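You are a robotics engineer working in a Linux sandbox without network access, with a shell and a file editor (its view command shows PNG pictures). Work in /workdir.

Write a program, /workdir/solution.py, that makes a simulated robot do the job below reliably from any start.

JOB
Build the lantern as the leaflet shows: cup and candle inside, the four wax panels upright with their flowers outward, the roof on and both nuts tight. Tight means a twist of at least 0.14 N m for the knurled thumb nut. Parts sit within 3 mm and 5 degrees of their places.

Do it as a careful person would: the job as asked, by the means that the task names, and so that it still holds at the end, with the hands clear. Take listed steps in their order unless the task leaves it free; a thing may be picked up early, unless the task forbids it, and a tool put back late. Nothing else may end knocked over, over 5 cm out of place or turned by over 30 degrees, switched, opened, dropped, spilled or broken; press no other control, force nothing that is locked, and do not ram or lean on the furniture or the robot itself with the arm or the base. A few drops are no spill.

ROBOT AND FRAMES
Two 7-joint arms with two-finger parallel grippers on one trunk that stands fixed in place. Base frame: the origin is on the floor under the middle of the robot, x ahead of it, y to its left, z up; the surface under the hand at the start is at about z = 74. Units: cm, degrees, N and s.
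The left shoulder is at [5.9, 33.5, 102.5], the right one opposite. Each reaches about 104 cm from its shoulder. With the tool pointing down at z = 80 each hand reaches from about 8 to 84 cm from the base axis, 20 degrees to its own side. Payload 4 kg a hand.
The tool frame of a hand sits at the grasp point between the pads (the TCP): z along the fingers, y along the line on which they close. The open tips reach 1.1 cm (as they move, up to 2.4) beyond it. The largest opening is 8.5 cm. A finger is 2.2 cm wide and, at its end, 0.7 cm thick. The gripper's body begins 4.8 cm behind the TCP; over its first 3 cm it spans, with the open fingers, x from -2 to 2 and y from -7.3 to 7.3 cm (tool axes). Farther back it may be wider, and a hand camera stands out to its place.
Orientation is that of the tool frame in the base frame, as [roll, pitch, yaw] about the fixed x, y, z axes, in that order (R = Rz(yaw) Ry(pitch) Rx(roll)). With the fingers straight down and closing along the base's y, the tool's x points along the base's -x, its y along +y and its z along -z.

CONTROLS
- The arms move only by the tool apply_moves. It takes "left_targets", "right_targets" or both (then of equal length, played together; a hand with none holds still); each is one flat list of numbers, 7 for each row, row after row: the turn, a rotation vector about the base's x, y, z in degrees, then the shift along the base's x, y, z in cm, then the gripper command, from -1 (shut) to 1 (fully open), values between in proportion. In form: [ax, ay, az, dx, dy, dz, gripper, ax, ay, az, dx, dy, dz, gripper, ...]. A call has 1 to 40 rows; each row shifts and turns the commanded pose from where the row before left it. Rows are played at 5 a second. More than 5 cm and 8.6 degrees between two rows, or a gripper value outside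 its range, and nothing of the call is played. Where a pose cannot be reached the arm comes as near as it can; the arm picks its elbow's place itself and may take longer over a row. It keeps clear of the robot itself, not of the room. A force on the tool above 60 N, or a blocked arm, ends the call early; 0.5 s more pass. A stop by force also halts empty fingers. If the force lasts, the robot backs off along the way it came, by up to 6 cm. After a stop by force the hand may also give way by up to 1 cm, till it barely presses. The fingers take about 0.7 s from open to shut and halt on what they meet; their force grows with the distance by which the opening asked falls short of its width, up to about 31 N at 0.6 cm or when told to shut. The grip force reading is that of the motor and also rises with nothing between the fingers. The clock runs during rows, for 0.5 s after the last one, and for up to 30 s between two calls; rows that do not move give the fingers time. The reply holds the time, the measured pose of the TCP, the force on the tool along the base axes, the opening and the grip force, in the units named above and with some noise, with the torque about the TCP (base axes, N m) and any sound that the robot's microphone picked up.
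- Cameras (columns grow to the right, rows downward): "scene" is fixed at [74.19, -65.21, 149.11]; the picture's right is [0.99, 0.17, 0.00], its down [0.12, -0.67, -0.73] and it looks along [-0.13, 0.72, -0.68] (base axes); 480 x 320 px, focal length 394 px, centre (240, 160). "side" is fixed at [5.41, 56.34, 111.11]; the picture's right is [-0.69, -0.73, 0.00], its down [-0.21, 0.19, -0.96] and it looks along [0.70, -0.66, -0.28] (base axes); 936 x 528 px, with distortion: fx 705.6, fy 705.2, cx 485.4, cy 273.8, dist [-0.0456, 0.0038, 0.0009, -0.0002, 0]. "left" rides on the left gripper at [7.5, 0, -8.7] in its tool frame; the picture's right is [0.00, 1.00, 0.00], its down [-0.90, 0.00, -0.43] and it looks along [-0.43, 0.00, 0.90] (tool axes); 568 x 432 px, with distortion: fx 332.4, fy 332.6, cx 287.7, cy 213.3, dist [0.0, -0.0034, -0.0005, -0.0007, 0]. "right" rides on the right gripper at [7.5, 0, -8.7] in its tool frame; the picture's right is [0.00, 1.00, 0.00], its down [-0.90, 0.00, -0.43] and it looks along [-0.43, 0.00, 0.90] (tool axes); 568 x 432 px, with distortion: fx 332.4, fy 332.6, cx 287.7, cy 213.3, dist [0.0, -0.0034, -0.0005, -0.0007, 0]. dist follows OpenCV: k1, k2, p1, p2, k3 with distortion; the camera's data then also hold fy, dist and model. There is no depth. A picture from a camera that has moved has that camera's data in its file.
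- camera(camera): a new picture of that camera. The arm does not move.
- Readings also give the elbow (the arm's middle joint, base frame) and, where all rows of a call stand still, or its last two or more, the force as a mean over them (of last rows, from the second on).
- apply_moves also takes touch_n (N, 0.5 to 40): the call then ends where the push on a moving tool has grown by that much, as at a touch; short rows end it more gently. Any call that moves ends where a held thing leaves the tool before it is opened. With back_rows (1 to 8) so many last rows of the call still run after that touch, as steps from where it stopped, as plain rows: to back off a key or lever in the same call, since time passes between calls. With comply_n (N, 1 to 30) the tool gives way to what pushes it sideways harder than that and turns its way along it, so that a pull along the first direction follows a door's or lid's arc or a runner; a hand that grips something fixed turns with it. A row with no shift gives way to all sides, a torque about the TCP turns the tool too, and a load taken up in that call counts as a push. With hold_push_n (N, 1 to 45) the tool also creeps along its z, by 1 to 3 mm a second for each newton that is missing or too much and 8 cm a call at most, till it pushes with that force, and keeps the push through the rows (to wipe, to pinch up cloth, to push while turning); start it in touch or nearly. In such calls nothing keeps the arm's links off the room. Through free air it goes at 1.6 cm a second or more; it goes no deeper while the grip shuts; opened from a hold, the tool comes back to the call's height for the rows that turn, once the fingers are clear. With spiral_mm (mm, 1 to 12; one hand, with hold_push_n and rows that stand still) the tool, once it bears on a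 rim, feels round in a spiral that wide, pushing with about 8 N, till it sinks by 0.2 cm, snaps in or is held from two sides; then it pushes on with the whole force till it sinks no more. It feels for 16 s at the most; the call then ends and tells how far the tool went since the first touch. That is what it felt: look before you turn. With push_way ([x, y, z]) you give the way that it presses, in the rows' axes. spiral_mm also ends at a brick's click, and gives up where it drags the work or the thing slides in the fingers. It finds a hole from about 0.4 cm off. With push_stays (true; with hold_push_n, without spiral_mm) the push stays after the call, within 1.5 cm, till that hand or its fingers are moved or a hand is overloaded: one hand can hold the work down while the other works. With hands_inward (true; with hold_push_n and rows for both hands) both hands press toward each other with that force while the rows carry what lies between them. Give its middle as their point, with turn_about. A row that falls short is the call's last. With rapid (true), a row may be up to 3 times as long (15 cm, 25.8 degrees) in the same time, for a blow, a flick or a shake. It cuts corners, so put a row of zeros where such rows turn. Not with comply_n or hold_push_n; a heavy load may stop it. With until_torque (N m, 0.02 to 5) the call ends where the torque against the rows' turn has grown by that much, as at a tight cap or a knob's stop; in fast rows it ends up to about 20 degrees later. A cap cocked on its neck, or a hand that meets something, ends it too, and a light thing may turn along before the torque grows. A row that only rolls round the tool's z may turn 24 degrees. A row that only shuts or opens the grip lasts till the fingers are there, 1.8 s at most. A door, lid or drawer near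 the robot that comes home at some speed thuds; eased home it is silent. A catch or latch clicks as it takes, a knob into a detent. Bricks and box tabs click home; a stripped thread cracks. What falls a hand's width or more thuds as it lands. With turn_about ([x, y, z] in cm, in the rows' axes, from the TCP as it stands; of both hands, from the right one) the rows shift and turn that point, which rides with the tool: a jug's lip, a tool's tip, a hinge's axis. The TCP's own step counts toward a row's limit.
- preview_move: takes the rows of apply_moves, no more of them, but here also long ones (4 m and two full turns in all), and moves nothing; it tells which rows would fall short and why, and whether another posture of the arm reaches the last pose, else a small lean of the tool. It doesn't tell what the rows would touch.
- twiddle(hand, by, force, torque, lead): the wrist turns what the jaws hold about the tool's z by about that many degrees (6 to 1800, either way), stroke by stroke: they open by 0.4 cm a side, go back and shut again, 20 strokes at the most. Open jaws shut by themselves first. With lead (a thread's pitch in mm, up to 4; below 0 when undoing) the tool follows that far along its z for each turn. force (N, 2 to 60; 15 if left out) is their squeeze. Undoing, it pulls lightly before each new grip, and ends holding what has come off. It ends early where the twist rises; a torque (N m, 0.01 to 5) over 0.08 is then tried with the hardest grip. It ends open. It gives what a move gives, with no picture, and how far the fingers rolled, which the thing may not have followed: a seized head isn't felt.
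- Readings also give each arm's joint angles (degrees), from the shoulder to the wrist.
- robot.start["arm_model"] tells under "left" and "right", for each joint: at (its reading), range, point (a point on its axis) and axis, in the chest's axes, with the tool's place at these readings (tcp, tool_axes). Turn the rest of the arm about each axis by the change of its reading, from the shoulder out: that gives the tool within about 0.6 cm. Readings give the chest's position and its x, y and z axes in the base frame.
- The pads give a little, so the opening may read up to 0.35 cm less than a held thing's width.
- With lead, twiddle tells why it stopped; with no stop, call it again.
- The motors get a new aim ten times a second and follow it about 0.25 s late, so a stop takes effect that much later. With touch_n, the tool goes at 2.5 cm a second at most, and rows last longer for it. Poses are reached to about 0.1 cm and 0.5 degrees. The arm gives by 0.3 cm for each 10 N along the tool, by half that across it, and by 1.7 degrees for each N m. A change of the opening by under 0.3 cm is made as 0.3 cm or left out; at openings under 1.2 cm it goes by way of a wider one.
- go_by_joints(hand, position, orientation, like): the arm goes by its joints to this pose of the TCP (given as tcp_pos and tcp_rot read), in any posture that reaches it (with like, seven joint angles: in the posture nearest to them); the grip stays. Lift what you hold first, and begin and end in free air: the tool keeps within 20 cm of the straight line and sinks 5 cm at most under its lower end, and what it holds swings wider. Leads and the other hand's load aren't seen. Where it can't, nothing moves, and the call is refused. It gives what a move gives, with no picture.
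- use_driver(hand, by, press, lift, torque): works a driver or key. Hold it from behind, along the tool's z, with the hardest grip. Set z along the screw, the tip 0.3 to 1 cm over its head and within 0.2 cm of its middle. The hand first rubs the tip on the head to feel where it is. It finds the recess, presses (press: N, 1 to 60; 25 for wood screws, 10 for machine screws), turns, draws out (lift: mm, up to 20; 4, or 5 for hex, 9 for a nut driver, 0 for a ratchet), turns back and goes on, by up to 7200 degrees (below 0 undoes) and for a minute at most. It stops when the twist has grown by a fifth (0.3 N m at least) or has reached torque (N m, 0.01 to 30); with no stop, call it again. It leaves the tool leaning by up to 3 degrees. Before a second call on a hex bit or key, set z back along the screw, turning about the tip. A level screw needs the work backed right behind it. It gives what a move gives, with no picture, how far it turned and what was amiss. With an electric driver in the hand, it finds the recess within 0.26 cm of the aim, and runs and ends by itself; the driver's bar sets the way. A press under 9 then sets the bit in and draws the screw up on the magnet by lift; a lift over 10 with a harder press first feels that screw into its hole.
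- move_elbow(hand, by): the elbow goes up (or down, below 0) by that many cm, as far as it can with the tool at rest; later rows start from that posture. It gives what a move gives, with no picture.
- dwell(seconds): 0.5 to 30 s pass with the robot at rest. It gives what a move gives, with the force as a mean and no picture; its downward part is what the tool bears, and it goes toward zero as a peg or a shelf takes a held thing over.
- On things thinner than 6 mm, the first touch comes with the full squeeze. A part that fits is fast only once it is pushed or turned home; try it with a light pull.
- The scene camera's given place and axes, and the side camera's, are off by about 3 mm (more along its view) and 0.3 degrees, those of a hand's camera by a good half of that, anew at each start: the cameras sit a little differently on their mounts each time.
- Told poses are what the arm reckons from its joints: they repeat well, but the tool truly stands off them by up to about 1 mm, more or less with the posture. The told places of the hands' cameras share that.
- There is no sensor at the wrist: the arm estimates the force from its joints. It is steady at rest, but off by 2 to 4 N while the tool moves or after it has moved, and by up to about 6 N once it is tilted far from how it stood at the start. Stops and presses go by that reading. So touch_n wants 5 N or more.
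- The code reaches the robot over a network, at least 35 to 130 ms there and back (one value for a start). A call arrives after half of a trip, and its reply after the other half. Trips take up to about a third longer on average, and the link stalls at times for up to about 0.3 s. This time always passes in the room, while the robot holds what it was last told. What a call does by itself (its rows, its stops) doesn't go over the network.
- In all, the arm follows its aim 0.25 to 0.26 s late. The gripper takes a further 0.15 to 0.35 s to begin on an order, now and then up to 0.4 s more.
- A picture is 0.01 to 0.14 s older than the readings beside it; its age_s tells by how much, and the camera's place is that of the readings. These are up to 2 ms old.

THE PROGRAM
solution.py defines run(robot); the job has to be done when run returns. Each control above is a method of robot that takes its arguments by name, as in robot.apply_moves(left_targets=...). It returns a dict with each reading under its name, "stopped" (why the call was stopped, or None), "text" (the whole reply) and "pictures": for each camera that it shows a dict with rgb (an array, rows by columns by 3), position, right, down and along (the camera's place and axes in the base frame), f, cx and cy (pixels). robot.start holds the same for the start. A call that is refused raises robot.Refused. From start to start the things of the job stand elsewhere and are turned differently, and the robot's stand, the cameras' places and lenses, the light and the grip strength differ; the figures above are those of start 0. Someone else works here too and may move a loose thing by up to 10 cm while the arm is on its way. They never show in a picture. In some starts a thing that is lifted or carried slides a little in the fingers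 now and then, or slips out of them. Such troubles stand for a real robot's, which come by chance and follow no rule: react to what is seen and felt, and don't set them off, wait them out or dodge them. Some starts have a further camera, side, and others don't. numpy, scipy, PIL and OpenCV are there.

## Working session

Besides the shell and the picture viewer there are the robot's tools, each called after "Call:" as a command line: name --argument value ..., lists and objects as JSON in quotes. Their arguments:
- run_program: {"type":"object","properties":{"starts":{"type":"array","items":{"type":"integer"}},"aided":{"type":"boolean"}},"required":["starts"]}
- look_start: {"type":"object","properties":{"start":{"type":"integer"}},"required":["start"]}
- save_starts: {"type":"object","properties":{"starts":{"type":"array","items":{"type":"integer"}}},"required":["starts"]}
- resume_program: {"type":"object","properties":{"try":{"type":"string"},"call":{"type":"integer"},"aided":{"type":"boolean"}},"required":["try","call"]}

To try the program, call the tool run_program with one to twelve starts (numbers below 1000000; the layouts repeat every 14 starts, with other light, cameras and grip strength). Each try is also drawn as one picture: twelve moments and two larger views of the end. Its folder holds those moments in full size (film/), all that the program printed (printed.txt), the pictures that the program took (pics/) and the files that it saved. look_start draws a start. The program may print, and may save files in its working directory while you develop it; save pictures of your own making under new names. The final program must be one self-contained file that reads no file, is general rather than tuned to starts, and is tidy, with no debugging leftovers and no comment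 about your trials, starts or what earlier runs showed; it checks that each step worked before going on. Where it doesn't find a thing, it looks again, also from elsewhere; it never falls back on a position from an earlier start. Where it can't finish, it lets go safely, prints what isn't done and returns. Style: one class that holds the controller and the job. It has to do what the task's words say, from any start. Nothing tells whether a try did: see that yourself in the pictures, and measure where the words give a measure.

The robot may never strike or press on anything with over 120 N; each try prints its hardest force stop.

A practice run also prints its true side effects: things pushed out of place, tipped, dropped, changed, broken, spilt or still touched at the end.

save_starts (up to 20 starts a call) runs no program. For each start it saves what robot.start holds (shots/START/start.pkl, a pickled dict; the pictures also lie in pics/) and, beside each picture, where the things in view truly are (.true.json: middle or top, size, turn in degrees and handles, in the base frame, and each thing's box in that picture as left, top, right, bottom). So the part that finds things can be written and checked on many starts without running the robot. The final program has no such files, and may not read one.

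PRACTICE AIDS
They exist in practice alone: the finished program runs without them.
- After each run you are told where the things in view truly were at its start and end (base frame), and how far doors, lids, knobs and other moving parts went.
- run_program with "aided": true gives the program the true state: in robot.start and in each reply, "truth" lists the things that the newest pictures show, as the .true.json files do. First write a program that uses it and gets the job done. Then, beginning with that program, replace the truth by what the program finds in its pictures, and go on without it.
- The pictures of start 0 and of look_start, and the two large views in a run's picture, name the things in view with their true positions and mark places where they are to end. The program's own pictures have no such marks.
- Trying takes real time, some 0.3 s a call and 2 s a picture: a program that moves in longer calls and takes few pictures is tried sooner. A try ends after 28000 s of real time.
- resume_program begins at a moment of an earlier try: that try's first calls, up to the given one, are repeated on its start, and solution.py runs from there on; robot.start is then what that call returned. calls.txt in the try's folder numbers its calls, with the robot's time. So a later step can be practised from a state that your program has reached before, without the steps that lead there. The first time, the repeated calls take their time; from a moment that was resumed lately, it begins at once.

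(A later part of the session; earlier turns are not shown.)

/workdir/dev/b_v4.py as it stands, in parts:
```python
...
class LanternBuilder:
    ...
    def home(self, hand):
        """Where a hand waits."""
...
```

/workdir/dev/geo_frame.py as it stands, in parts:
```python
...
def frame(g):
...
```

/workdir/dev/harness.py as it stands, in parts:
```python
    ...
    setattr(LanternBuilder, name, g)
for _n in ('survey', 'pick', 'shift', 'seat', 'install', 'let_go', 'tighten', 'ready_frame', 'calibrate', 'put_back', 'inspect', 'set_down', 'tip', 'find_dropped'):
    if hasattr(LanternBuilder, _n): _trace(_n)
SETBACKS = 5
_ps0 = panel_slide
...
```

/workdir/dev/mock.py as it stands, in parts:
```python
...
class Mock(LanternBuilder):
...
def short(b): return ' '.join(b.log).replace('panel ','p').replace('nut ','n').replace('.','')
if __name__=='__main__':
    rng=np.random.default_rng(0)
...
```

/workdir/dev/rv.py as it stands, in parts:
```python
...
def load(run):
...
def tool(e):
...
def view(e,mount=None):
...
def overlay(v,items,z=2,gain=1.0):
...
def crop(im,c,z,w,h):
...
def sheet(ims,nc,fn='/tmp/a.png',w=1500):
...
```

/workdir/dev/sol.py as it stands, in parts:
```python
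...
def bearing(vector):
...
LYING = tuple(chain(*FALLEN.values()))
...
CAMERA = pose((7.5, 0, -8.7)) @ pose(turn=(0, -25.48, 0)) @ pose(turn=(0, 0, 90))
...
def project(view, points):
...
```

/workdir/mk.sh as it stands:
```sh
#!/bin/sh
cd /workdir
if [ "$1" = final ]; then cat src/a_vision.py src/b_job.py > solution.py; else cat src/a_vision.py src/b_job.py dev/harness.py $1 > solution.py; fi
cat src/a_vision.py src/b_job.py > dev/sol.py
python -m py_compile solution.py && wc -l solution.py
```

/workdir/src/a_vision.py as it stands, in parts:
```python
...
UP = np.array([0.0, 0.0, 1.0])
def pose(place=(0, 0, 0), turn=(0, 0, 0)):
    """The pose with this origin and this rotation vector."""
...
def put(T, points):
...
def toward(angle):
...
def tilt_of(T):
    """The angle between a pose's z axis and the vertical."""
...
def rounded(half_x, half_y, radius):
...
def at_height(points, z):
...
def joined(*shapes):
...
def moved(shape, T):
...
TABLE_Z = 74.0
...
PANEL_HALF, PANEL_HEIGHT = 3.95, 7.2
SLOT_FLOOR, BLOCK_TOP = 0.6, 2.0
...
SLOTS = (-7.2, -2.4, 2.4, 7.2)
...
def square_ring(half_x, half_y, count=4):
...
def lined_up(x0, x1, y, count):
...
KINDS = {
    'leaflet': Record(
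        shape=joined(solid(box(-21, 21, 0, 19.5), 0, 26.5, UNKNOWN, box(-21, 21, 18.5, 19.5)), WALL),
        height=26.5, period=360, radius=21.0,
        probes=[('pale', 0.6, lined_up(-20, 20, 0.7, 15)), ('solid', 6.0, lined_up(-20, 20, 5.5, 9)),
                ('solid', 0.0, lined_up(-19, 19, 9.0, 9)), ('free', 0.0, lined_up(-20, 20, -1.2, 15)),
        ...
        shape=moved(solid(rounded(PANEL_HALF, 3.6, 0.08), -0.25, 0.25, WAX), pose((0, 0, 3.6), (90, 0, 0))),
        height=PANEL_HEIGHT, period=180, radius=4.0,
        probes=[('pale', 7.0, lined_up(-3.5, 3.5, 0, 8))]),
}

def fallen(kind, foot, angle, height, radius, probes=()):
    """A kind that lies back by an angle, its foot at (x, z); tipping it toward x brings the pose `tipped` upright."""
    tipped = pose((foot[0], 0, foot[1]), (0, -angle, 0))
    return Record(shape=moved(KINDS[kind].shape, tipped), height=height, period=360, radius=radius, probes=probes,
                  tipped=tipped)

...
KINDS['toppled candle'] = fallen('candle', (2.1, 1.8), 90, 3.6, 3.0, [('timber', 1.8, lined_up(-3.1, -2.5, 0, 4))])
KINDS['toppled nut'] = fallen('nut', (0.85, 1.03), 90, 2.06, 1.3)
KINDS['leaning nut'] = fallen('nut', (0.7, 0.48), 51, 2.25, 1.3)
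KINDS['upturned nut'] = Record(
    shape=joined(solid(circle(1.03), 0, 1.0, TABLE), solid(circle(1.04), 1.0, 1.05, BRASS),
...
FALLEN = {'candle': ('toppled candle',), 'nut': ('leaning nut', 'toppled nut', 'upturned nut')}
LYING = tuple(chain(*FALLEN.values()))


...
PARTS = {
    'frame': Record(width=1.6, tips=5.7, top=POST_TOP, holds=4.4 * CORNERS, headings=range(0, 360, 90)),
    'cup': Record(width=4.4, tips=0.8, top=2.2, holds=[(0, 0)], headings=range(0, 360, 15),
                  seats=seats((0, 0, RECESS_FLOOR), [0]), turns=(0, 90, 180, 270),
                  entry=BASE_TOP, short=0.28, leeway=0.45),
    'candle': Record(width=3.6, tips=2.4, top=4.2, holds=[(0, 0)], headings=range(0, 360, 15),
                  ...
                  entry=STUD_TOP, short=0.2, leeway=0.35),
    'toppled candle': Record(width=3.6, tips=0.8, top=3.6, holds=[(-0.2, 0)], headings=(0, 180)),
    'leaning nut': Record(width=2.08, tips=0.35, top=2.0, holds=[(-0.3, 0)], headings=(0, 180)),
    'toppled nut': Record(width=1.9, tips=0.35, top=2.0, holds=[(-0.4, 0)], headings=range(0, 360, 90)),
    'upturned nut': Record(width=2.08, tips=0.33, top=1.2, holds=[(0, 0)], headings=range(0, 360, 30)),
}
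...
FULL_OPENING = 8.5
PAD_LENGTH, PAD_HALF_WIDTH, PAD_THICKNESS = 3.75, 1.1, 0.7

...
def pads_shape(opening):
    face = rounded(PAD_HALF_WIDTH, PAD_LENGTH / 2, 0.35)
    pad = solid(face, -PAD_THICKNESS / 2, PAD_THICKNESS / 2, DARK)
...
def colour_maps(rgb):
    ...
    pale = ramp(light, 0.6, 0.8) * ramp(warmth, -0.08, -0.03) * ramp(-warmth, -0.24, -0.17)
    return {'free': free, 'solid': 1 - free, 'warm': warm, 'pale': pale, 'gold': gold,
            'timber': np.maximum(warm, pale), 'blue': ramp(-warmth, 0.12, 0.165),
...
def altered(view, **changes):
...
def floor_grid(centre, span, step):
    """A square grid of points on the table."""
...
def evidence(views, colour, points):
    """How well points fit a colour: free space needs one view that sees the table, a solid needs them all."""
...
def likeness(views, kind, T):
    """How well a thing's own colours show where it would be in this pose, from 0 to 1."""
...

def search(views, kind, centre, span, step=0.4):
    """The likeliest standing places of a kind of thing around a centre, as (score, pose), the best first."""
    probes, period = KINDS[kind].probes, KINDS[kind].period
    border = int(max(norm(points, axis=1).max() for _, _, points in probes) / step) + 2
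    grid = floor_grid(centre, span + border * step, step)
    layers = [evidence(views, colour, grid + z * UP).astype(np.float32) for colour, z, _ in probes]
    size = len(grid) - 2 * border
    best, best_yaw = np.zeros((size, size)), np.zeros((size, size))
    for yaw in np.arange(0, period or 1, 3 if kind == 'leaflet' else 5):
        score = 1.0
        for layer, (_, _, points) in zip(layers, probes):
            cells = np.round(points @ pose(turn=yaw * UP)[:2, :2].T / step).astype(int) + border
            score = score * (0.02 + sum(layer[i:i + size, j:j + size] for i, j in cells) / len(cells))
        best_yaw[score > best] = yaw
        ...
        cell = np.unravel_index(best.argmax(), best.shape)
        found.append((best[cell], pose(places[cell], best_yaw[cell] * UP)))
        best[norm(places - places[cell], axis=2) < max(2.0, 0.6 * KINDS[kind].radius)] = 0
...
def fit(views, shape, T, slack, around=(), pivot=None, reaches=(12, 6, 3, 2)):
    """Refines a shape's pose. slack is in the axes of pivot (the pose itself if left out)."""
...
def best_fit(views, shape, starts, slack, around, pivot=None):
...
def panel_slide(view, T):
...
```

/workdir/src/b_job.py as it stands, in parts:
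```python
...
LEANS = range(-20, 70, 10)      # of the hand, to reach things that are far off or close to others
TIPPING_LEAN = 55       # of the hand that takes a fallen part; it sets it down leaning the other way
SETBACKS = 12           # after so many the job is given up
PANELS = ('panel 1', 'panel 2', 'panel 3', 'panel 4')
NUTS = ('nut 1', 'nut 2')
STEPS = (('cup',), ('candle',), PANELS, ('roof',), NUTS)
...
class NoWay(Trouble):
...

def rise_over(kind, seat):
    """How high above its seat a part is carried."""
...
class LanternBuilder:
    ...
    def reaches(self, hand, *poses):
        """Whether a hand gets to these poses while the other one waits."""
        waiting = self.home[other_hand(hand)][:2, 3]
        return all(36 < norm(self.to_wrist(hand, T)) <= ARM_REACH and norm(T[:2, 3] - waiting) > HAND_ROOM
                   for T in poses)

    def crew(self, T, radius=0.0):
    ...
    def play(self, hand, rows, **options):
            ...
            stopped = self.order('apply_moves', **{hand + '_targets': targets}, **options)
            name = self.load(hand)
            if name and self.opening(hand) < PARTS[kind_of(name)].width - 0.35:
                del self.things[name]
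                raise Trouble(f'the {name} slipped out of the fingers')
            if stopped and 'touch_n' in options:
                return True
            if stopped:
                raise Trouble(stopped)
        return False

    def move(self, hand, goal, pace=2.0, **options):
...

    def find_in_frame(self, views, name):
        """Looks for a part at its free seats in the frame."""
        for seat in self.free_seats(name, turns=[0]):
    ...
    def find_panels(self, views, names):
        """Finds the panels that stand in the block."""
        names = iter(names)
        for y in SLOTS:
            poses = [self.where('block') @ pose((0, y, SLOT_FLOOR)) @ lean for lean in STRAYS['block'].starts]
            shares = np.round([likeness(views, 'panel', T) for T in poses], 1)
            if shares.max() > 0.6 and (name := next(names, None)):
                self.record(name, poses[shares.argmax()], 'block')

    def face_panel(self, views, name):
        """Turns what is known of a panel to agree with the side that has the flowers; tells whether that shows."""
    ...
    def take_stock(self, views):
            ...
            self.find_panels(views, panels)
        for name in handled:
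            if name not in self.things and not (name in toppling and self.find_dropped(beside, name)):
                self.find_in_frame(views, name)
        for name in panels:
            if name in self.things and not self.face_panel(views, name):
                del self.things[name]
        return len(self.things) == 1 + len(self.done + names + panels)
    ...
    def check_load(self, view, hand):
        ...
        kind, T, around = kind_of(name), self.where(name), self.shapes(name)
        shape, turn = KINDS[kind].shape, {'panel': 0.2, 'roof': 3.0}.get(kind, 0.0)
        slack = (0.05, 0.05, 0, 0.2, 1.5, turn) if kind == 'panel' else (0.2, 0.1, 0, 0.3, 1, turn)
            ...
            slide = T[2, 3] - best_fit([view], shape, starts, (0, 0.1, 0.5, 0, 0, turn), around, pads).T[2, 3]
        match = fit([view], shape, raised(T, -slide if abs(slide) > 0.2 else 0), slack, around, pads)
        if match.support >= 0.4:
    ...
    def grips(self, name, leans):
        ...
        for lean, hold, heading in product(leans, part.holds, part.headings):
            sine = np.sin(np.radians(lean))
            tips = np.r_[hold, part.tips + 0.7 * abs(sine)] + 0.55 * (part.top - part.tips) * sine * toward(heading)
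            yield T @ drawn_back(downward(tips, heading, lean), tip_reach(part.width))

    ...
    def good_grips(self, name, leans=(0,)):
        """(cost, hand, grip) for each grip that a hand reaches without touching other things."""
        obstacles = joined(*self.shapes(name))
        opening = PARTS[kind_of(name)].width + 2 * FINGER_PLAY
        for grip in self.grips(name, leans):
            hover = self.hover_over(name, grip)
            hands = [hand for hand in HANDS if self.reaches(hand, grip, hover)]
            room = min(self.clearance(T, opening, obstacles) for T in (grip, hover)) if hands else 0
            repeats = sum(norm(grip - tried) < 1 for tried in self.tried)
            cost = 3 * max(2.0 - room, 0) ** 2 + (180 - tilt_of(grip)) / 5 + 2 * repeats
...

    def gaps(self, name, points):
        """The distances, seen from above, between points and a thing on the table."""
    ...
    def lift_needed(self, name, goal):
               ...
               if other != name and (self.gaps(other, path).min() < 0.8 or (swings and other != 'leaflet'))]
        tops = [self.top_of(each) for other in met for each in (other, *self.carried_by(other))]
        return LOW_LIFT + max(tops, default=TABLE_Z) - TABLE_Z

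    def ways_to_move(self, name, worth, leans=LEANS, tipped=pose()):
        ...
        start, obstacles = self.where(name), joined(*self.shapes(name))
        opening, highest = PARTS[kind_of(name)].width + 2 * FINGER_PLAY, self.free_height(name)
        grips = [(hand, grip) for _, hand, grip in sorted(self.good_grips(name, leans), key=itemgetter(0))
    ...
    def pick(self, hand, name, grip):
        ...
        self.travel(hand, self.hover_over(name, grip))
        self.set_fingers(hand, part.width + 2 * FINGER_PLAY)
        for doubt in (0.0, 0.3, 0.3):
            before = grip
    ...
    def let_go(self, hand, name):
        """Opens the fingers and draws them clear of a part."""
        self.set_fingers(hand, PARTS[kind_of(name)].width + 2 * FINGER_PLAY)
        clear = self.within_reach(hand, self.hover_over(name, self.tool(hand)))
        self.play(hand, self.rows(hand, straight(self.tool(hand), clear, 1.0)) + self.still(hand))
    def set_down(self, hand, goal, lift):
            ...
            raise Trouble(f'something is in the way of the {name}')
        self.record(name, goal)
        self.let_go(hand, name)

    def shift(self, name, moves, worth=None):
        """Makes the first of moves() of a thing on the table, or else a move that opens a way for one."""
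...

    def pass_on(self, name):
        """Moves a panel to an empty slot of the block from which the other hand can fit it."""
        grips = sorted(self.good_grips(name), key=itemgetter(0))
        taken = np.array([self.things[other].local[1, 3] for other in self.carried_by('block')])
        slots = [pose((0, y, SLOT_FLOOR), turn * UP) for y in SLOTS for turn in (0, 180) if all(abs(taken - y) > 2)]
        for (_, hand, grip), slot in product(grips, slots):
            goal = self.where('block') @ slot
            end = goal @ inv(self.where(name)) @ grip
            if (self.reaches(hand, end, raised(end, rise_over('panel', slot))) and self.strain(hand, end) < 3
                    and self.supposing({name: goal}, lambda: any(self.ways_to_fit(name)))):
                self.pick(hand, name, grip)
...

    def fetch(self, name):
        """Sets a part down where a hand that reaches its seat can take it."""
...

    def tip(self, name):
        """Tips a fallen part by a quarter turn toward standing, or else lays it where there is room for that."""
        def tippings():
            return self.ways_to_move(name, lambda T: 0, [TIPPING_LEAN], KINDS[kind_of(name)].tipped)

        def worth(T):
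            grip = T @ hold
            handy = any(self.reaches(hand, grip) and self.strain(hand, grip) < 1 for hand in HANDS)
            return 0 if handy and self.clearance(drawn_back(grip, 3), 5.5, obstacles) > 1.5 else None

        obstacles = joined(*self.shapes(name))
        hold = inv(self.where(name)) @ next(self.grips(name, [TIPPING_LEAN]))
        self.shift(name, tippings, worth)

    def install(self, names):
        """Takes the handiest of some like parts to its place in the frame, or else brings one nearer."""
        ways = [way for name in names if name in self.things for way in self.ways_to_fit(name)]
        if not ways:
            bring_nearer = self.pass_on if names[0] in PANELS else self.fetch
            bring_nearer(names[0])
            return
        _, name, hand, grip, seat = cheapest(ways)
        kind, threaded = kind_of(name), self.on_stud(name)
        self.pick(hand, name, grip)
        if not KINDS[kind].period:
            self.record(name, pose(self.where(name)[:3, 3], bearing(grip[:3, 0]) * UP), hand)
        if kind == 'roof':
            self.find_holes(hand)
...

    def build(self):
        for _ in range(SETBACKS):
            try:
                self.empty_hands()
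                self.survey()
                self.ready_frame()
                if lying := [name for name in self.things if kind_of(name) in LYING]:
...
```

```bash
cd /workdir/dev; python - <<'E'
from rv import *
V=load('025_start271')
for i in range(43,len(V)):
    e=V[i]; print(i,e['hand'],tool(e)[:3,3].round(),[ (t['centre'],t['yaw'],t.get('tilt')) for t in e['truth'] if 'wax' in t['name']][:1])
    if i>58: break
ims=[]
for i in (43,44,45,57):
    v=view(V[i]); c=project(v,np.array([[42.,5,76]]))[0]
    ims.append(crop(overlay(v,[],2),c,2,380,340))
sheet(ims,4,w=1400)
E
grep -h "left the tool" ../runs/0{14,15,16,17,18,19,20,21,25}*/log.txt | wc -l; grep -h -B1 "^  ! \(seat\|set_down\|install\|pick\): the .* slipped" ../runs/0{14,15,16,17,18,19,20,21,25}*/log.txt | grep -v "^--" | grep -A1 "^ *#" | grep -v "^--" | paste - - | sed 's/.*stopped in row \([0-9]*\).*L<\[ *\S* *\S* *\(\S*\) *\].*! \(.*\) slipped.*/\1 \2 \3/' | cut -c1-120 | sort -k5 | head -70
```

```text
43 left [ 52.  14. 106.] [([38.6, 3.8, 75.6], -62.0, 112)]
44 left [ 73.  12. 106.] [([38.6, 3.8, 75.6], -62.0, 112)]
45 right [ 54. -14. 106.] [([38.6, 3.8, 75.6], -62.0, 112)]
46 right [ 79. -14. 106.] [([38.6, 3.8, 75.6], -62.0, 112)]
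47 left [46.  7. 87.] [([38.6, 3.8, 75.6], -62.0, 112)]
48 left [46.  7. 86.] [([38.6, 3.8, 75.6], -62.0, 112)]
49 left [54. -4. 92.] [([38.6, 3.8, 75.6], -62.0, 112)]
50 left [54. -3. 88.] [([38.6, 3.8, 75.6], -62.0, 112)]
51 left [61.  1. 89.] [([38.6, 3.8, 75.6], -62.0, 112)]
52 right [42.  5. 87.] [([38.6, 3.8, 75.6], -62.0, 112)]
53 left [ 52.  14. 106.] [([38.6, 3.8, 75.6], -62.0, 112)]
54 left [ 73.  12. 106.] [([38.6, 3.8, 75.6], -62.0, 112)]
55 right [ 54. -14. 106.] [([38.6, 3.8, 75.6], -62.0, 112)]
56 right [ 79. -14. 106.] [([38.6, 3.8, 75.6], -62.0, 112)]
57 right [42.  5. 87.] [([38.6, 3.8, 75.6], -62.0, 112)]
58 left [ 52.  14. 106.] [([38.6, 3.8, 75.6], -62.0, 112)]
59 left [ 73.  12. 106.] [([38.6, 3.8, 75.6], -62.0, 112)]
38
5 75.5 set_down: the cup
17 77.23 set_down: the fake
5 83.28 set_down: the fake
5 75.58 set_down: the frame
5 75.59 set_down: the frame
5 75.67 set_down: the frame
5 75.68 set_down: the frame
5 83.3 seat: the nut 1
6 86.1 seat: the nut 1
6 85.17 seat: the nut 2
5 83.94 seat: the panel 1
5 83.97 seat: the panel 1
7 85.92 seat: the panel 1
5 84.01 seat: the panel 2
5 84.56 seat: the panel 2
6 81.71 seat: the panel 2
5 83.91 seat: the panel 3
5 83.92 seat: the panel 3
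5 83.98 seat: the panel 3
5 83.96 seat: the panel 4
5 84.48 seat: the panel 4
5 84.54 seat: the panel 4
5 84.59 seat: the panel 4
5 84.99 seat: the panel 4
6 85.95 seat: the panel 4
7 85.99 seat: the panel 4
1 77.62 set_down: the roof
3 77.04 install: the roof
6 75.5 set_down: the roof
6 75.53 set_down: the roof
7 75.59 set_down: the roof
6 85.58 set_down: the upturned nut 2
```

View /tmp/a.png

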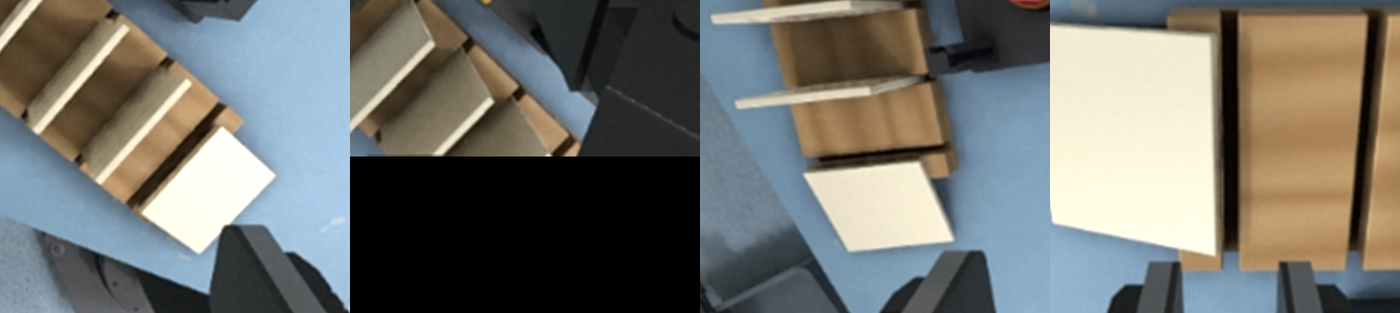

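```bash
cd /workdir && cp src/a_vision.py dev/a_v8.py && cp src/b_job.py dev/b_v8.py && cd dev && cat > t_ps.py <<'E'
from rv import *
import re
for run in sys.argv[1:]:
  for d in sorted(glob.glob(f'/workdir/runs/{run}*')):
    V=load(d.split('/')[-1]); L=open(d+'/log.txt').read(); out=[]
    for m in list(re.finditer(r'> survey.*?VIEW (\d+)',L,re.S))[-3:]:
        a=int(m.group(1)); 
        if a+4>=len(V): continue
        e=V[a+4]; 
        if 'block' not in e['things']: continue
        views=[view(x,e['mount'][x['hand']]) for x in V[a:a+4]]
        P=[n for n in e['things'] if e['carriers'][n]=='block']
        s=[best_fit(views,KINDS['panel'].shape,[e['things'][n]@T for T in STRAYS['block'].starts],STRAYS['block'].slack,shapes(e,'leaflet',*P)).support for n in P]
        out.append(' '.join(f'{x:.2f}' for x in s))
    print(d[-3:],' | '.join(out))
E
python t_ps.py 025_start27 020
```

```text
270 0.97 0.97 0.97 | 0.94 0.97
271 0.89 0.94 0.12 | 0.95 0.94 0.08 | 0.93 0.93 0.08
272 0.96 0.86 0.77 0.75 | 0.96 0.89 0.81 0.80 | 0.96 0.93 0.85
273 0.97 0.98 0.98 | 0.96 0.98 0.99
274 0.98 0.93 | 0.98 0.91 | 0.96 0.96
275 0.91 0.83 0.85 0.81 | 0.82 0.75 0.76 0.71 | 0.81
276  |  | 
277 0.96 0.96 0.97 0.87 | 0.95 0.97 0.96 0.84 | 
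278 0.98 0.96 0.89 | 0.97 0.96 0.90 | 0.98 0.91 0.82
279 0.65 0.72 0.66 0.59 | 0.71 0.76 0.70 0.67
244 0.87 0.81 0.83
245  |  | 
246 0.98 0.93
247 0.96 0.92 0.93 0.88
248 0.95 0.96 0.98 0.97 | 
249 0.94 0.94 0.94 0.81
250 0.95 0.90 0.76 | 
251 0.70 0.77 0.79 0.72
252 0.98 0.99 0.89 | 0.82
253 0.97 0.94 0.92 0.83 | 0.98 0.83 0.81 0.76
254 0.97 0.94 0.96 0.89
255 0.96 0.89 0.87 0.77 | 
```

```bash
cd /workdir && python - <<'E'
a=open('src/a_vision.py').read()
def rep(old,new):
    global a
    assert a.count(old)==1,(a.count(old),old)
    a=a.replace(old,new)
rep('''def fallen(kind, foot, angle, height, radius, probes=()):
    """A kind that lies back by an angle, its foot at (x, z); tipping it toward x brings the pose `tipped` upright."""
    tipped = pose((foot[0], 0, foot[1]), (0, -angle, 0))
''','''def fallen(kind, foot, angle, height, radius, probes=()):
    """A kind that lies back by an angle, its foot at (x, z); tipping it toward x brings the pose `tipped` upright."""
    tipped = pose((foot[0], 0, foot[1]), (0, -angle, 0)) @ pose(turn=90 * UP)
''')
rep('''KINDS['toppled nut'] = fallen(''','''KINDS['toppled panel'] = fallen(
    'panel', (3.6, 0.25), 90, 0.5, 5.3,
    [('pale', 0.5, lined_up(-3.5, 3.5, x, 8)[:, ::-1]) for x in (-3.1, 0, 3.1)]
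    + [('not pale', 0.5, lined_up(-3.5, 3.5, x, 8)[:, ::-1]) for x in (-4.4, 4.4)]
    + [('not pale', 0.5, np.array([[x, -4.7], [x, 4.7]])) for x in (-2.5, 2.5)])
KINDS['toppled nut'] = fallen(''')
rep('''LYING = tuple(chain(*FALLEN.values()))
''','''LYING = ('toppled panel', *chain(*FALLEN.values()))

# How a toppled panel may rest: on the table, on the block, sloping from one to the other, or against a neighbour.
RESTS = [pose(z * UP, (0, slope, 0)) for z, slope in ((0, 0), (BLOCK_TOP, 0), (1.3, -20), (4.8, 53))]
''')
rep('''    'leaning nut': Record(width''','''    'toppled panel': Record(width=2 * PANEL_HALF, tips=0.2, top=0.5, holds=[(-0.5, 0)], headings=(0, 180)),
    'leaning nut': Record(width''')
rep("""'pale': pale, 'gold': gold,""","""'pale': pale, 'not pale': 1 - pale, 'gold': gold,""")
rep('''def search(views, kind, centre, span, step=0.4):
    """The likeliest standing places of a kind of thing around a centre, as (score, pose), the best first."""
    probes, period = KINDS[kind].probes, KINDS[kind].period
    border = int(max(norm(points, axis=1).max() for _, _, points in probes) / step) + 2
    grid = floor_grid(centre, span + border * step, step)
    layers = [evidence(views, colour, grid + z * UP).astype(np.float32) for colour, z, _ in probes]
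''','''def search(views, kind, centre, span, step=0.4, rest=pose()):
    """The likeliest places around a centre of a kind of thing that rests so, as (score, pose), the best first."""
    probes = [(colour, put(rest, at_height(points, z))) for colour, z, points in KINDS[kind].probes]
    border = int(max(norm(points[:, :2], axis=1).max() for _, points in probes) / step) + 2
    grid = floor_grid(centre, span + border * step, step)
    layers = [evidence(views, colour, grid + points[0, 2] * UP).astype(np.float32) for colour, points in probes]
''')
rep('''    for yaw in np.arange(0, period or 1, 3 if kind == 'leaflet' else 5):
        score = 1.0
        for layer, (_, _, points) in zip(layers, probes):
            cells = np.round(points @ pose(turn=yaw * UP)[:2, :2].T / step).astype(int) + border
''','''    for yaw in np.arange(0, KINDS[kind].period or 1, 3 if kind == 'leaflet' else 5):
        score = 1.0
        for layer, (_, points) in zip(layers, probes):
            cells = np.round(put(pose(turn=yaw * UP), points)[:, :2] / step).astype(int) + border
''')
rep("found.append((best[cell], pose(places[cell], best_yaw[cell] * UP)))","found.append((best[cell], pose(places[cell], best_yaw[cell] * UP) @ rest))")
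open('src/a_vision.py','w').write(a)
E
grep -n "tipped" src/*.py
```

```text
src/a_vision.py:220:    """A kind that lies back by an angle, its foot at (x, z); tipping it toward x brings the pose `tipped` upright."""
src/a_vision.py:221:    tipped = pose((foot[0], 0, foot[1]), (0, -angle, 0)) @ pose(turn=90 * UP)
src/a_vision.py:222:    return Record(shape=moved(KINDS[kind].shape, tipped), height=height, period=360, radius=radius, probes=probes,
src/a_vision.py:223:                  tipped=tipped)
src/a_vision.py:239:    height=1.7, period=0, radius=1.05, probes=(), tipped=pose((1.03, 0, 0.85), (0, -90, 0)))
src/b_job.py:567:    def ways_to_move(self, name, worth, leans=LEANS, tipped=pose()):
src/b_job.py:570:        worth(pose) is the cost of a place, or None to rule it out; tipped is the pose on the thing that rests there.
src/b_job.py:584:                   + 0.05 * norm(turn_of(T @ inv(start))), T @ inv(tipped))
src/b_job.py:634:        def tipped(outward, down, angle):
src/b_job.py:638:        return tipped(-0.17, -0.3, 8), [([(tipped(-0.17, 0.36, 8), 0.15)], TOUCH),
src/b_job.py:639:                                        ([(tipped(0.12, 0.36, 8), 0.1), (tipped(0.14, 0.95, 5), 0.15),
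src/b_job.py:640:                                          (tipped(0, 1.4, 0), 0.15)], TOUCH + 2), (home, TOUCH + 3)]
src/b_job.py:821:            return self.ways_to_move(name, lambda T: 0, [TIPPING_LEAN], KINDS[kind_of(name)].tipped)
```

```bash
cd /workdir && python - <<'E'
a=open('src/a_vision.py').read()
def rep(old,new,n=1):
    global a
    assert a.count(old)==n,(a.count(old),old)
    a=a.replace(old,new)
old=a[a.index('def fallen('):a.index("KINDS['upturned nut']")]
rep(old,'''def fallen(kind, tipped, height, radius, probes=()):
    """A kind that lies with its foot toward x; tipping it that way brings the pose `tipped` upright."""
    return Record(shape=moved(KINDS[kind].shape, tipped), height=height, period=360, radius=radius, probes=probes,
                  tipped=tipped)


# A part that has fallen over counts as a kind of its own. The wick tells which way a candle lies.
# A leaning nut rests on its collar and its knurl. An upturned nut shows its bore, and its side mirrors the table.
KINDS['toppled candle'] = fallen('candle', pose((2.1, 0, 1.8), (0, -90, 0)), 3.6, 3.0,
                                 [('timber', 1.8, lined_up(-3.1, -2.5, 0, 4))])
KINDS['toppled panel'] = fallen('panel', pose((3.6, 0, 0.25), (0, -90, 0)) @ pose(turn=90 * UP), 0.5, 5.3,
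                                [('pale', 0.5, lined_up(-3.5, 3.5, x, 8)[:, ::-1]) for x in (-3.1, 0, 3.1)]
                                + [('not pale', 0.5, lined_up(-3.5, 3.5, x, 8)[:, ::-1]) for x in (-4.4, 4.4)]
                                + [('not pale', 0.5, lined_up(-4.7, 4.7, x, 2)[:, ::-1]) for x in (-2.5, 2.5)])
KINDS['toppled nut'] = fallen('nut', pose((0.85, 0, 1.03), (0, -90, 0)), 2.06, 1.3)
KINDS['leaning nut'] = fallen('nut', pose((0.7, 0, 0.48), (0, -51, 0)), 2.25, 1.3)
''')
rep('''        height=PANEL_HEIGHT, period=180, radius=4.0,
''','''        height=PANEL_HEIGHT, period=180, radius=4.0, tipped=pose(),
''')
rep("Record(width=2 * PANEL_HALF, tips=0.2,","Record(width=2 * PANEL_HALF, tips=0.13,")
rep("'leaning nut': Record(width=2.08, tips=0.35,","'leaning nut': Record(width=2.08, tips=0.2,")
rep("'toppled nut': Record(width=1.9, tips=0.35,","'toppled nut': Record(width=1.9, tips=0.2,")
rep("'upturned nut': Record(width=2.08, tips=0.33,","'upturned nut': Record(width=2.08, tips=0.2,")
rep("'toppled candle': Record(width=3.6, tips=0.8,","'toppled candle': Record(width=3.6, tips=0.65,")
rep("PAD_LENGTH, PAD_HALF_WIDTH, PAD_THICKNESS = 3.75, 1.1, 0.7","PAD_LENGTH, PAD_HALF_WIDTH, PAD_THICKNESS, PAD_ROUNDING = 3.75, 1.1, 0.7, 0.35")
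rep("face = rounded(PAD_HALF_WIDTH, PAD_LENGTH / 2, 0.35)","face = rounded(PAD_HALF_WIDTH, PAD_LENGTH / 2, PAD_ROUNDING)")
open('src/a_vision.py','w').write(a)

a=open('src/b_job.py').read()
rep('''TIPPING_LEAN = 55       # of the hand that takes a fallen part; it sets it down leaning the other way
SETBACKS = 12           # after so many the job is given up
''','''TIPPING_LEAN = 55       # of the hand that takes a fallen part; it sets it down leaning the other way
PANEL_LEANS = range(-65, 70, 5)     # of the hand against the face of a toppled panel
ROUNDS = 20             # of looking over the table and going on, after which the job is given up
''')
rep('''def rise_over(kind, seat):''','''def opening_for(name):
    """How far the fingers are open as they come down round a part."""
    return min(PARTS[kind_of(name)].width + 2 * FINGER_PLAY, FULL_OPENING)


def rise_over(kind, seat):''')
rep('''    def find_in_frame(self, views, name):''','''    def find_toppled_panel(self, views, name):
        """Looks from close by for a panel that has fallen; its foot is the end that is nearer to where that was."""
        def places(views, centre, span):
            screened = [altered(view, screens=self.shapes('block')) for view in views]
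            return [search(screened, 'toppled panel', centre, span, 0.3, rest)[0] for rest in RESTS]

        kind = 'toppled panel' if 'toppled panel' in self.origin else 'panel'
        foot = (self.where(self.origin[kind].carrier) @ self.origin[kind].local @ KINDS[kind].tipped)[:3, 3]
        _, T = max(places(views, foot, 15), key=itemgetter(0))
        close = self.look_around(min(HANDS, key=lambda hand: self.span(hand, T)), T)
        starts = [start @ pose(turn=turn * UP) for _, start in places(close, T[:2, 3], 5) for turn in (0, 90)]
        toppled = KINDS['toppled panel']
        match = best_fit(close, toppled.shape, starts, (0.7, 0.7, 0.7, 5, 10, 5), self.shapes())
        if match.support > 0.5:
            ends = match.T, match.T @ pose(turn=180 * UP)
            self.record('toppled ' + name, min(ends, key=lambda T: norm((T @ toppled.tipped)[:3, 3] - foot)))

    def find_in_frame(self, views, name):''')
rep('''        """Looks for a part at its free seats in the frame."""''','''        """Looks for a part at its free seats in the frame and tells whether it is there."""''')
rep('''> 0.55:
                return
            del self.things[name]
''','''> 0.55:
                return True
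            del self.things[name]
        return False
''')
rep('''        names = iter(names)
        for y in SLOTS:
            poses = [self.where('block') @ pose((0, y, SLOT_FLOOR)) @ lean for lean in STRAYS['block'].starts]
            shares = np.round([likeness(views, 'panel', T) for T in poses], 1)
            if shares.max() > 0.6 and (name := next(names, None)):
                self.record(name, poses[shares.argmax()], 'block')
''','''        for y in SLOTS:
            name = next((name for name in names if name not in self.things), None)
            if name:
                self.record(name, self.where('block') @ pose((0, y, SLOT_FLOOR)), 'block')
                if not (self.sight(views, name, 0.35) and likeness(views, 'panel', self.where(name)) > 0.6):
                    del self.things[name]
''')
rep('''        for name in handled:
            if name not in self.things and not (name in toppling and self.find_dropped(beside, name)):
                self.find_in_frame(views, name)
''','''        for name in handled:
            found = (name in self.things or (name in toppling and self.find_dropped(beside, name))
                     or self.find_in_frame(views, name))
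            if not found and name in PANELS:
                self.find_toppled_panel(views, name)
''')
old=a[a.index("        shape, turn = KINDS[kind].shape, {'panel'"):a.index("        match = fit([view], shape, raised(T, -slide")]
rep(old,'''        shape, turn = KINDS[kind].shape, 3.0 if kind == 'roof' else 0.0
        if kind != 'panel':
            slack, starts = (0.2, 0.1, 0, 0.3, 1, turn), [raised(T, -drop) for drop in (0, 0.6, 1.2)]
            slide = T[2, 3] - best_fit([view], shape, starts, (0, 0.1, 0.5, 0, 0, turn), around, pads).T[2, 3]
        elif self.opening(hand) > PANEL_HALF:      # held by its edges
            slack, slide = (0.2, 0.1, 0.2, 0.5, 5, 0.5), 0.0
        else:
            slack = (0.05, 0.05, 0, 0.2, 1.5, 0.2)
            T = fit([view], shape, T, slack, around, pads).T
            slide = panel_slide(view, T)
''')
rep('''            sine = np.sin(np.radians(lean))
            tips = np.r_[hold, part.tips + 0.7 * abs(sine)] + 0.55 * (part.top - part.tips) * sine * toward(heading)
''','''            cosine, sine, _ = toward(lean)
            dip = (PAD_HALF_WIDTH - PAD_ROUNDING) * abs(sine) + PAD_ROUNDING * (1 - cosine)
            tips = np.r_[hold, part.tips + dip] + 0.55 * (part.top - part.tips) * sine * toward(heading)
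''')
rep('''        obstacles = joined(*self.shapes(name))
        opening = PARTS[kind_of(name)].width + 2 * FINGER_PLAY
        for grip in self.grips(name, leans):
            hover = self.hover_over(name, grip)
            hands = [hand for hand in HANDS if self.reaches(hand, grip, hover)]
            room = min(self.clearance(T, opening, obstacles) for T in (grip, hover)) if hands else 0
''','''        beneath = [other for other in self.things if self.top_of(other) < self.where(name)[2, 3] + 0.2]
        obstacles = joined(*self.shapes(name, *beneath))
        for grip in self.grips(name, leans):
            hover = self.hover_over(name, grip)
            hands = [hand for hand in HANDS if tilt_of(grip) > 113 and self.reaches(hand, grip, hover)]
            room = min(self.clearance(T, opening_for(name), obstacles) for T in (grip, hover)) if hands else 0
''')
rep('''    def gaps(self, name, points):''','''    def ways_to_slot(self, name, leans):
        """(cost, hand, grip, slot) for each way to take a panel and stand it in an empty slot of the block."""
        panel, obstacles = self.where(name) @ KINDS[kind_of(name)].tipped, joined(*self.shapes(name))
        taken = np.array([self.things[other].local[1, 3] for other in self.carried_by('block')])
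        slots = [pose((0, y, SLOT_FLOOR), turn * UP) for y in SLOTS for turn in (0, 180) if all(abs(taken - y) > 2)]
        for (cost, hand, grip), slot in product(self.good_grips(name, leans), slots):
            end = self.where('block') @ slot @ inv(panel) @ grip
            way = [self.hover_over('panel', end), *straight(end, raised(end, rise_over('panel', slot)), 3.0)]
            if tilt_of(end) > 138 and self.reaches(hand, *way) and self.strain(hand, end) < 3:
                room = min(self.clearance(T, opening_for(name), obstacles) for T in way)
                if room > 0.3:
                    yield cost + self.strain(hand, end) + 1 / room + (180 - tilt_of(end)) / 5, hand, grip, slot

    def gaps(self, name, points):''')
rep('''        tops = [self.top_of(each) for other in met for each in (other, *self.carried_by(other))]
        return LOW_LIFT + max(tops, default=TABLE_Z) - TABLE_Z
''','''        tops = [self.top_of(each) for other in met for each in (other, *self.carried_by(other))]
        return max(LOW_LIFT + max(tops, default=TABLE_Z) - TABLE_Z, self.free_height(name) * (tilt_of(start) > 10))
''')
rep("opening, highest = PARTS[kind_of(name)].width + 2 * FINGER_PLAY, self.free_height(name)","opening, highest = opening_for(name), self.free_height(name)")
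rep("self.set_fingers(hand, part.width + 2 * FINGER_PLAY)\n        for doubt","self.set_fingers(hand, opening_for(name))\n        for doubt")
rep('''        self.set_fingers(hand, PARTS[kind_of(name)].width + 2 * FINGER_PLAY)
        clear =''','''        held = self.opening(hand) if self.finger_order[hand] == -1 else 0
        self.set_fingers(hand, max(opening_for(name), held + 2 * FINGER_PLAY))
        clear =''')
rep('''        self.record(name, goal)
        self.let_go(hand, name)
''','''        self.record(name, goal)
        self.origin[kind_of(name)] = self.things[name]
        self.let_go(hand, name)
''')
rep('''        name = self.load(hand)
        self.seat(hand, 'block', slot)
        self.things[name] = Record(carrier='block', local=slot)
        self.let_go(hand, name)
''','''        name = self.load(hand)
        self.origin['panel'] = Record(carrier='block', local=slot)
        self.seat(hand, 'block', slot)
        self.things[name] = self.origin['panel']
        self.origin.pop('toppled panel', None)
        self.let_go(hand, name)
''')
old=a[a.index('    def pass_on(self, name):'):a.index('    def fetch(self, name):')]
rep(old,'''    def pass_on(self, name):
        """Moves a panel to an empty slot of the block from which the other hand can fit it."""
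        for _, hand, grip, slot in sorted(self.ways_to_slot(name, [0]), key=itemgetter(0)):
            if self.supposing({name: self.where('block') @ slot}, lambda: any(self.ways_to_fit(name))):
                self.pick(hand, name, grip)
                self.slot_in(hand, slot)
                return
        raise NoWay(f'there is no way to fit the {name}')

''')
old=a[a.index('    def tip(self, name):'):a.index('    def install(self, names):')]
rep(old,'''    def tip(self, name):
        """Tips a fallen part toward standing, a panel into the block, or else lays it where there is room for that."""
        def tippings():
            return self.ways_to_move(name, lambda T: 0, [TIPPING_LEAN], tipped)

        def slottings():
            return list(self.ways_to_slot(name, PANEL_LEANS))

        def worth(T):
            grip = T @ hold
            handy = any(self.reaches(hand, grip) and self.strain(hand, grip) < 1 for hand in HANDS)
            return 0 if handy and self.clearance(drawn_back(grip, 3), opening_for(name), obstacles) > 1.5 else None

        obstacles, tipped = joined(*self.shapes(name)), KINDS[kind_of(name)].tipped
        hold = inv(self.where(name)) @ next(self.grips(name, [TIPPING_LEAN]))
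        if kind_of(name) != 'toppled panel':
            self.shift(name, tippings, worth)
        elif ways := slottings():
            _, hand, grip, slot = cheapest(ways)
            self.pick(hand, name, grip)
            self.record(name.replace('toppled ', ''), self.where(name) @ tipped, hand)
            del self.things[name]
            self.slot_in(hand, slot)
        else:
            self.shift(name, lambda: self.leading_to(slottings, self.ways_to_move(name, worth, PANEL_LEANS)))

''')
rep("for _ in range(SETBACKS):","for _ in range(ROUNDS):")
open('src/b_job.py','w').write(a)
h=open('dev/harness.py').read().replace("SETBACKS = 5","ROUNDS = 9").replace("'tip', 'find_dropped')","'tip', 'find_dropped', 'find_toppled_panel', 'pass_on')")
open('dev/harness.py','w').write(h)
E
./mk.sh; cd dev; cat > mock6.py <<'E'
"""toppled panels: planning"""
from mock import *
def case(n,k,side,rest,gone,rng):
    b=Mock(n,rng); b.survey(); b.ready_frame()
    for _ in range(8):
        if b.next_parts()[0] in PANELS: break
        b.install(b.next_parts())
    for g in gone: del b.things[PANELS[g]]; b.done.append(PANELS[g])
    del b.things[PANELS[k]]
    off={0:6.0,1:3.8,2:3.9,3:2.4}[rest]
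    T=b.where('block')@pose((rng.uniform(-.5,.5),SLOTS[k]+side*off,0),-side*90*UP)@RESTS[rest]
    name='toppled '+PANELS[k]
    if any(b.gaps(o,put(T,at_height(square_ring(3.6,3.95),0))).min()<0.2 for o in b.carried_by(None) if o!='block'): return None
    b.record(name,T); b.log=[]; b.warn={}
    return b,name
if __name__=='__main__':
  for n in map(int,sys.argv[1:]):
    rng=np.random.default_rng(n); out=[]
    for k,side,rest,gone in ((0,-1,2,()),(3,1,2,()),(0,-1,0,()),(3,1,0,()),(0,1,3,()),(3,-1,3,()),(1,1,3,()),(2,-1,3,()),(1,-1,1,(0,)),(2,1,1,(3,)),(1,1,1,(2,3))):
        c=case(n,k,side,rest,gone,rng)
        if not c: continue
        b,name=c; t=time.process_time()
        try:
            for i in range(5):
                b.tip(name)
                if name not in b.things: break
            r=f'{i+1}' if name not in b.things else 'LOOP'
        except Trouble as e: r='NOWAY'
        out.append(f'{k}{"+" if side>0 else "-"}r{rest}:{r}'+(f'({time.process_time()-t:.0f}s)' if time.process_time()-t>8 else '')+(str(b.warn).replace('toppled ','') if b.warn else ''))
    print(n,*out,flush=True)
E
(python mock6.py 0 1 2 3 4 5 6 > /tmp/m6a.txt 2>&1 &); python mock6.py 7 8 9 10 11 12 13 > /tmp/m6b.txt 2>&1; sleep 15; cut -c1-400 /tmp/m6a.txt /tmp/m6b.txt
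```

```text
1673 solution.py
Still running in the background as job /tmp/bash_jobs.1000/fa40b26c8e5e (pid 9869).
```

```bash
cut -c1-400 /tmp/m6a.txt /tmp/m6b.txt; uptime
```

```text
0 0-r2:2{'table@panel 1': -2.6} 0-r0:1{'table@panel 1': -1.4} 0+r3:1 3-r3:1 1+r3:1 2-r3:1 1-r1:2 2+r1:2{'table@panel 3': -2.6} 1+r1:2{'table@panel 2': -2.6}
1 0-r2:2{'table@panel 1': -3.7} 3+r2:3 0-r0:1{'table@panel 1': -3.7} 3+r0:2 0+r3:1 3-r3:1 1+r3:1 2-r3:1 1-r1:1{'table@panel 2': -1.7} 2+r1:1 1+r1:1{'table@panel 2': -1.7}
2 0-r2:2 3+r2:2 0-r0:1 3+r0:1 0+r3:1 3-r3:1 1+r3:1 2-r3:1 1-r1:1 2+r1:1{'hit nut 1@panel 3': -1.8, 'table@panel 3': -1.7} 1+r1:1{'table@panel 2': -1.7}
3 0-r2:2{'table@panel 1': -3.7} 3+r2:3 0-r0:2 0+r3:1 3-r3:1 1+r3:1 2-r3:1 1-r1:2{'table@panel 2': -3.7} 2+r1:1{'hit leaflet@panel 3': -0.0} 1+r1:1
4 0-r2:2{'table@panel 1': -3.7} 3+r2:2 0-r0:1{'table@panel 1': -2.6} 3+r0:2{'near@panel 4': 32.9} 0+r3:1 3-r3:1 1+r3:1 2-r3:1 1-r1:1 2+r1:1{'hit leaflet@panel 3': 0.4} 1+r1:1
5 3+r2:3{'table@panel 4': -2.6} 3+r0:3{'table@panel 4': -2.6} 0+r3:1 3-r3:1 1+r3:1 2-r3:1 1-r1:1{'table@panel 2': -0.6} 2+r1:3 1+r1:1
6 0-r2:2{'table@panel 1': -3.7} 0-r0:1{'table@panel 1': -3.7} 0+r3:1 3-r3:1 1+r3:1 2-r3:1 1-r1:1{'table@panel 2': -1.7} 2+r1:2{'table@panel 3': -3.7} 1+r1:2{'table@panel 2': -3.7}
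7 0-r2:2{'table@panel 1': -2.6} 3+r2:2{'table@panel 4': -2.6} 0-r0:1{'table@panel 1': -1.4} 3+r0:2{'table@panel 4': -2.6} 0+r3:1 3-r3:1 1+r3:1 2-r3:1 1-r1:1 2+r1:2 1+r1:1
8 0-r2:2{'table@panel 1': -3.7} 3+r2:2 0-r0:1{'table@panel 1': -2.6} 3+r0:2 0+r3:1 3-r3:1 1+r3:1 2-r3:1 1-r1:1 2+r1:1 1+r1:1
9 0-r2:2 3+r2:2 0-r0:1{'near@panel 1': 28.6} 0+r3:1 3-r3:1 1+r3:1 2-r3:1 1-r1:1{'near@panel 2': 30.9} 2+r1:2 1+r1:1
10 0-r2:2{'table@panel 1': -2.6} 3+r2:NOWAY(350s) 0-r0:1 0+r3:1 3-r3:NOWAY(212s) 1+r3:1 2-r3:1 1-r1:1 2+r1:2{'table@panel 3': -3.7} 1+r1:2{'table@panel 2': -3.7}
 02:46:07 up  9:48,  0 users,  load average: 1.11, 0.97, 0.68
```

```bash
cd /workdir && kill -- -$(cat /tmp/bash_jobs.1000/fa40b26c8e5e/pid) 2>/dev/null; pkill -f mock6; python - <<'E'
a=open('src/b_job.py').read()
def rep(old,new,n=1):
    global a
    assert a.count(old)==n,(a.count(old),old)
    a=a.replace(old,new)
rep('''        """Whether a hand gets to these poses while the other one waits."""
        waiting = self.home[other_hand(hand)][:2, 3]
        return all(36 < norm(self.to_wrist(hand, T)) <= ARM_REACH and norm(T[:2, 3] - waiting) > HAND_ROOM
                   for T in poses)
''','''        """Whether a hand gets to these poses, well clear of the table, while the other one waits."""
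        waiting = self.home[other_hand(hand)][:2, 3]
        return all(36 < norm(self.to_wrist(hand, T)) <= ARM_REACH and norm(T[:2, 3] - waiting) > HAND_ROOM
                   and tilt_of(T) > 113 and (T @ CAMERA)[2, 3] > TABLE_Z + 4.5 for T in poses)
''')
rep("if tilt_of(grip) > 113 and self.reaches(hand, grip, hover)]","if self.reaches(hand, grip, hover)]")
open('src/b_job.py','w').write(a)
E
./mk.sh; cd dev; cat > t_m6.py <<'E'
from mock6 import *
rng=np.random.default_rng(10)
for k,side,rest in ((3,-1,3),(3,1,2)):
    b,name=case(10,k,side,rest,(),rng)
    print({n:b.where(n)[:2,3].round() for n in b.carried_by(None)})
    obs={n:moved(KINDS[kind_of(n)].shape,b.where(n)) for n in b.things if n!=name}
    for g in list(b.grips(name,range(-60,70,20))):
        r={n:min(b.clearance(T,8.5,o) for T in (g,b.hover_over(name,g))) for n,o in obs.items()}; m=min(r,key=r.get)
        print(round(180-tilt_of(g)),round(bearing(g[:3,0])),b.reaches('left',g),round(norm(b.to_wrist('left',g))),round(b.strain('left',g),1),m,round(r[m],1))
E
python t_m6.py
```

```text
1673 solution.py
{'frame': array([65., 12.]), 'roof': array([88., -6.]), 'nut 1': array([49.,  2.]), 'nut 2': array([81.,  4.]), 'block': array([58., 23.]), 'leaflet': array([79., 22.]), 'toppled panel 4': array([62., 25.])}
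113 -148 False 89 27.3 leaflet -4.4
7 -148 True 55 2.6 frame 0.4
93 -148 False 87 24.2 leaflet -9.1
13 -148 True 63 8.4 frame 0.4
73 32 False 83 15.1 leaflet -8.6
33 -148 True 71 30.5 frame 0.8
53 32 False 78 7.5 leaflet -2.5
53 -148 False 78 69.0 leaflet -2.5
33 32 True 71 1.9 frame 0.8
73 -148 False 83 108.2 leaflet -8.6
13 32 True 63 0.0 frame 0.4
93 32 False 87 22.1 leaflet -9.1
7 32 True 55 0.0 frame 0.4
113 32 False 89 25.2 leaflet -6.2
{'frame': array([65., 12.]), 'roof': array([88., -6.]), 'nut 1': array([49.,  2.]), 'nut 2': array([81.,  4.]), 'block': array([58., 23.]), 'leaflet': array([79., 22.]), 'toppled panel 4': array([67., 29.])}
40 -148 True 46 2.9 panel 2 -1.6
80 32 False 92 30.3 leaflet -12.7
20 -148 True 53 3.0 panel 3 -0.6
60 32 False 86 19.8 leaflet -9.2
0 -148 True 62 3.0 block 1.4
40 32 False 79 9.2 leaflet -6.5
20 -148 True 71 17.3 block 1.6
20 32 True 71 1.8 leaflet -2.3
40 -148 False 79 53.7 leaflet -2.8
0 32 True 62 0.0 block 1.4
60 -148 False 86 103.8 leaflet -9.2
20 32 True 53 0.1 panel 3 0.9
80 -148 False 92 143.9 leaflet -12.7
40 32 True 46 0.2 panel 3 -1.0
```

```bash
cd /workdir && python - <<'E'
a=open('src/b_job.py').read()
def rep(old,new,n=1):
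    global a
    assert a.count(old)==n,(a.count(old),old)
    a=a.replace(old,new)
old=a[a.index('    def build(self):'):a.index('        try:\n            self.empty_hands()\n            self.park_both()')]
rep(old,'''    def go_on(self):
        """Looks over the table, then sees to a fallen part or else fits the parts that are left."""
        self.empty_hands()
        self.survey()
        self.ready_frame()
        if lying := [name for name in self.things if kind_of(name) in LYING]:
            self.tip(lying[0])
        while self.next_parts() and not lying:
            self.install(self.next_parts())

    def build(self):
        rounds = dead_ends = 0
        while self.next_parts() and rounds < ROUNDS and dead_ends < DEAD_ENDS:
            rounds += 1
            try:
                self.go_on()
            except (Trouble, self.robot.Refused) as trouble:
                dead_ends += isinstance(trouble, NoWay)
                print(f'Setback: {trouble}.')
''')
rep('''ROUNDS = 20             # of looking over the table and going on, after which the job is given up
''','''ROUNDS, DEAD_ENDS = 20, 3       # after so many fresh looks, or so many plans that fail, the job is given up
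''')
open('src/b_job.py','w').write(a)
E
cat > dev/exp_drop.py <<'E'


# dev: each panel is dropped beside its slot once, on purpose
STEPS = (PANELS,); ROUNDS = 16
_seat0 = LanternBuilder.seat; _dropped = []
def _seat(self, hand, carrier, seat):
    if carrier == 'frame' and len(self.done) not in _dropped:
        _dropped.append(len(self.done))
        rng = np.random.default_rng(int(abs(self.readings['left_joint angles'][0] * 1000 + self.readings['clock'] * 10)))
        name = self.load(hand); hold = self.things[name].local; T = self.where(name); side = rng.choice([-1, 1])
        self.move(hand, raised(self.tool(hand), 2.0), 0.5)
        goal = raised(T, 1.6) @ pose((rng.uniform(-.6, .6), side * rng.uniform(0.6, 1.0), 0), (-side * 12, 0, rng.uniform(-6, 6)))
        self.move(hand, goal @ inv(hold), 0.3)
        del self.things[name]
        self.set_fingers(hand, 2.5); self.move(hand, drawn_back(self.tool(hand), 6), 1.0); self.play(hand, self.still(hand) * 3)
        raise Trouble('dropped on purpose')
    _seat0(self, hand, carrier, seat)
LanternBuilder.seat = _seat
E
./mk.sh dev/exp_drop.py; cd dev; (timeout 400 python mock6.py 0 1 2 > /tmp/m6a.txt 2>&1 &); timeout 400 python mock6.py 3 5 6 > /tmp/m6b.txt 2>&1; sleep 5; cut -c1-300 /tmp/m6a.txt /tmp/m6b.txt
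```

```text
1696 solution.py
0 0-r2:2 0-r0:1 0+r3:1 3-r3:1 1+r3:1 2-r3:1 1-r1:2 2+r1:2 1+r1:2
1 0-r2:2 3+r2:3 0-r0:1 3+r0:2 0+r3:1 3-r3:1 1+r3:1 2-r3:1 1-r1:1 2+r1:1 1+r1:1
2 0-r2:2 3+r2:2 0-r0:1 3+r0:1 0+r3:1 3-r3:1 1+r3:1 2-r3:1 1-r1:1 2+r1:1 1+r1:1
3 0-r2:3 3+r2:3 0-r0:3 0+r3:1 3-r3:1 1+r3:1 2-r3:1 1-r1:2 2+r1:1 1+r1:1
5 3+r2:3 3+r0:3 0+r3:1 3-r3:1 1+r3:1 2-r3:1 1-r1:1 2+r1:3 1+r1:1
6 0-r2:2 0-r0:1 0+r3:1 3-r3:1 1+r3:1 2-r3:1 1-r1:1 2+r1:2{'hit leaflet@panel 3': 0.5} 1+r1:2
```

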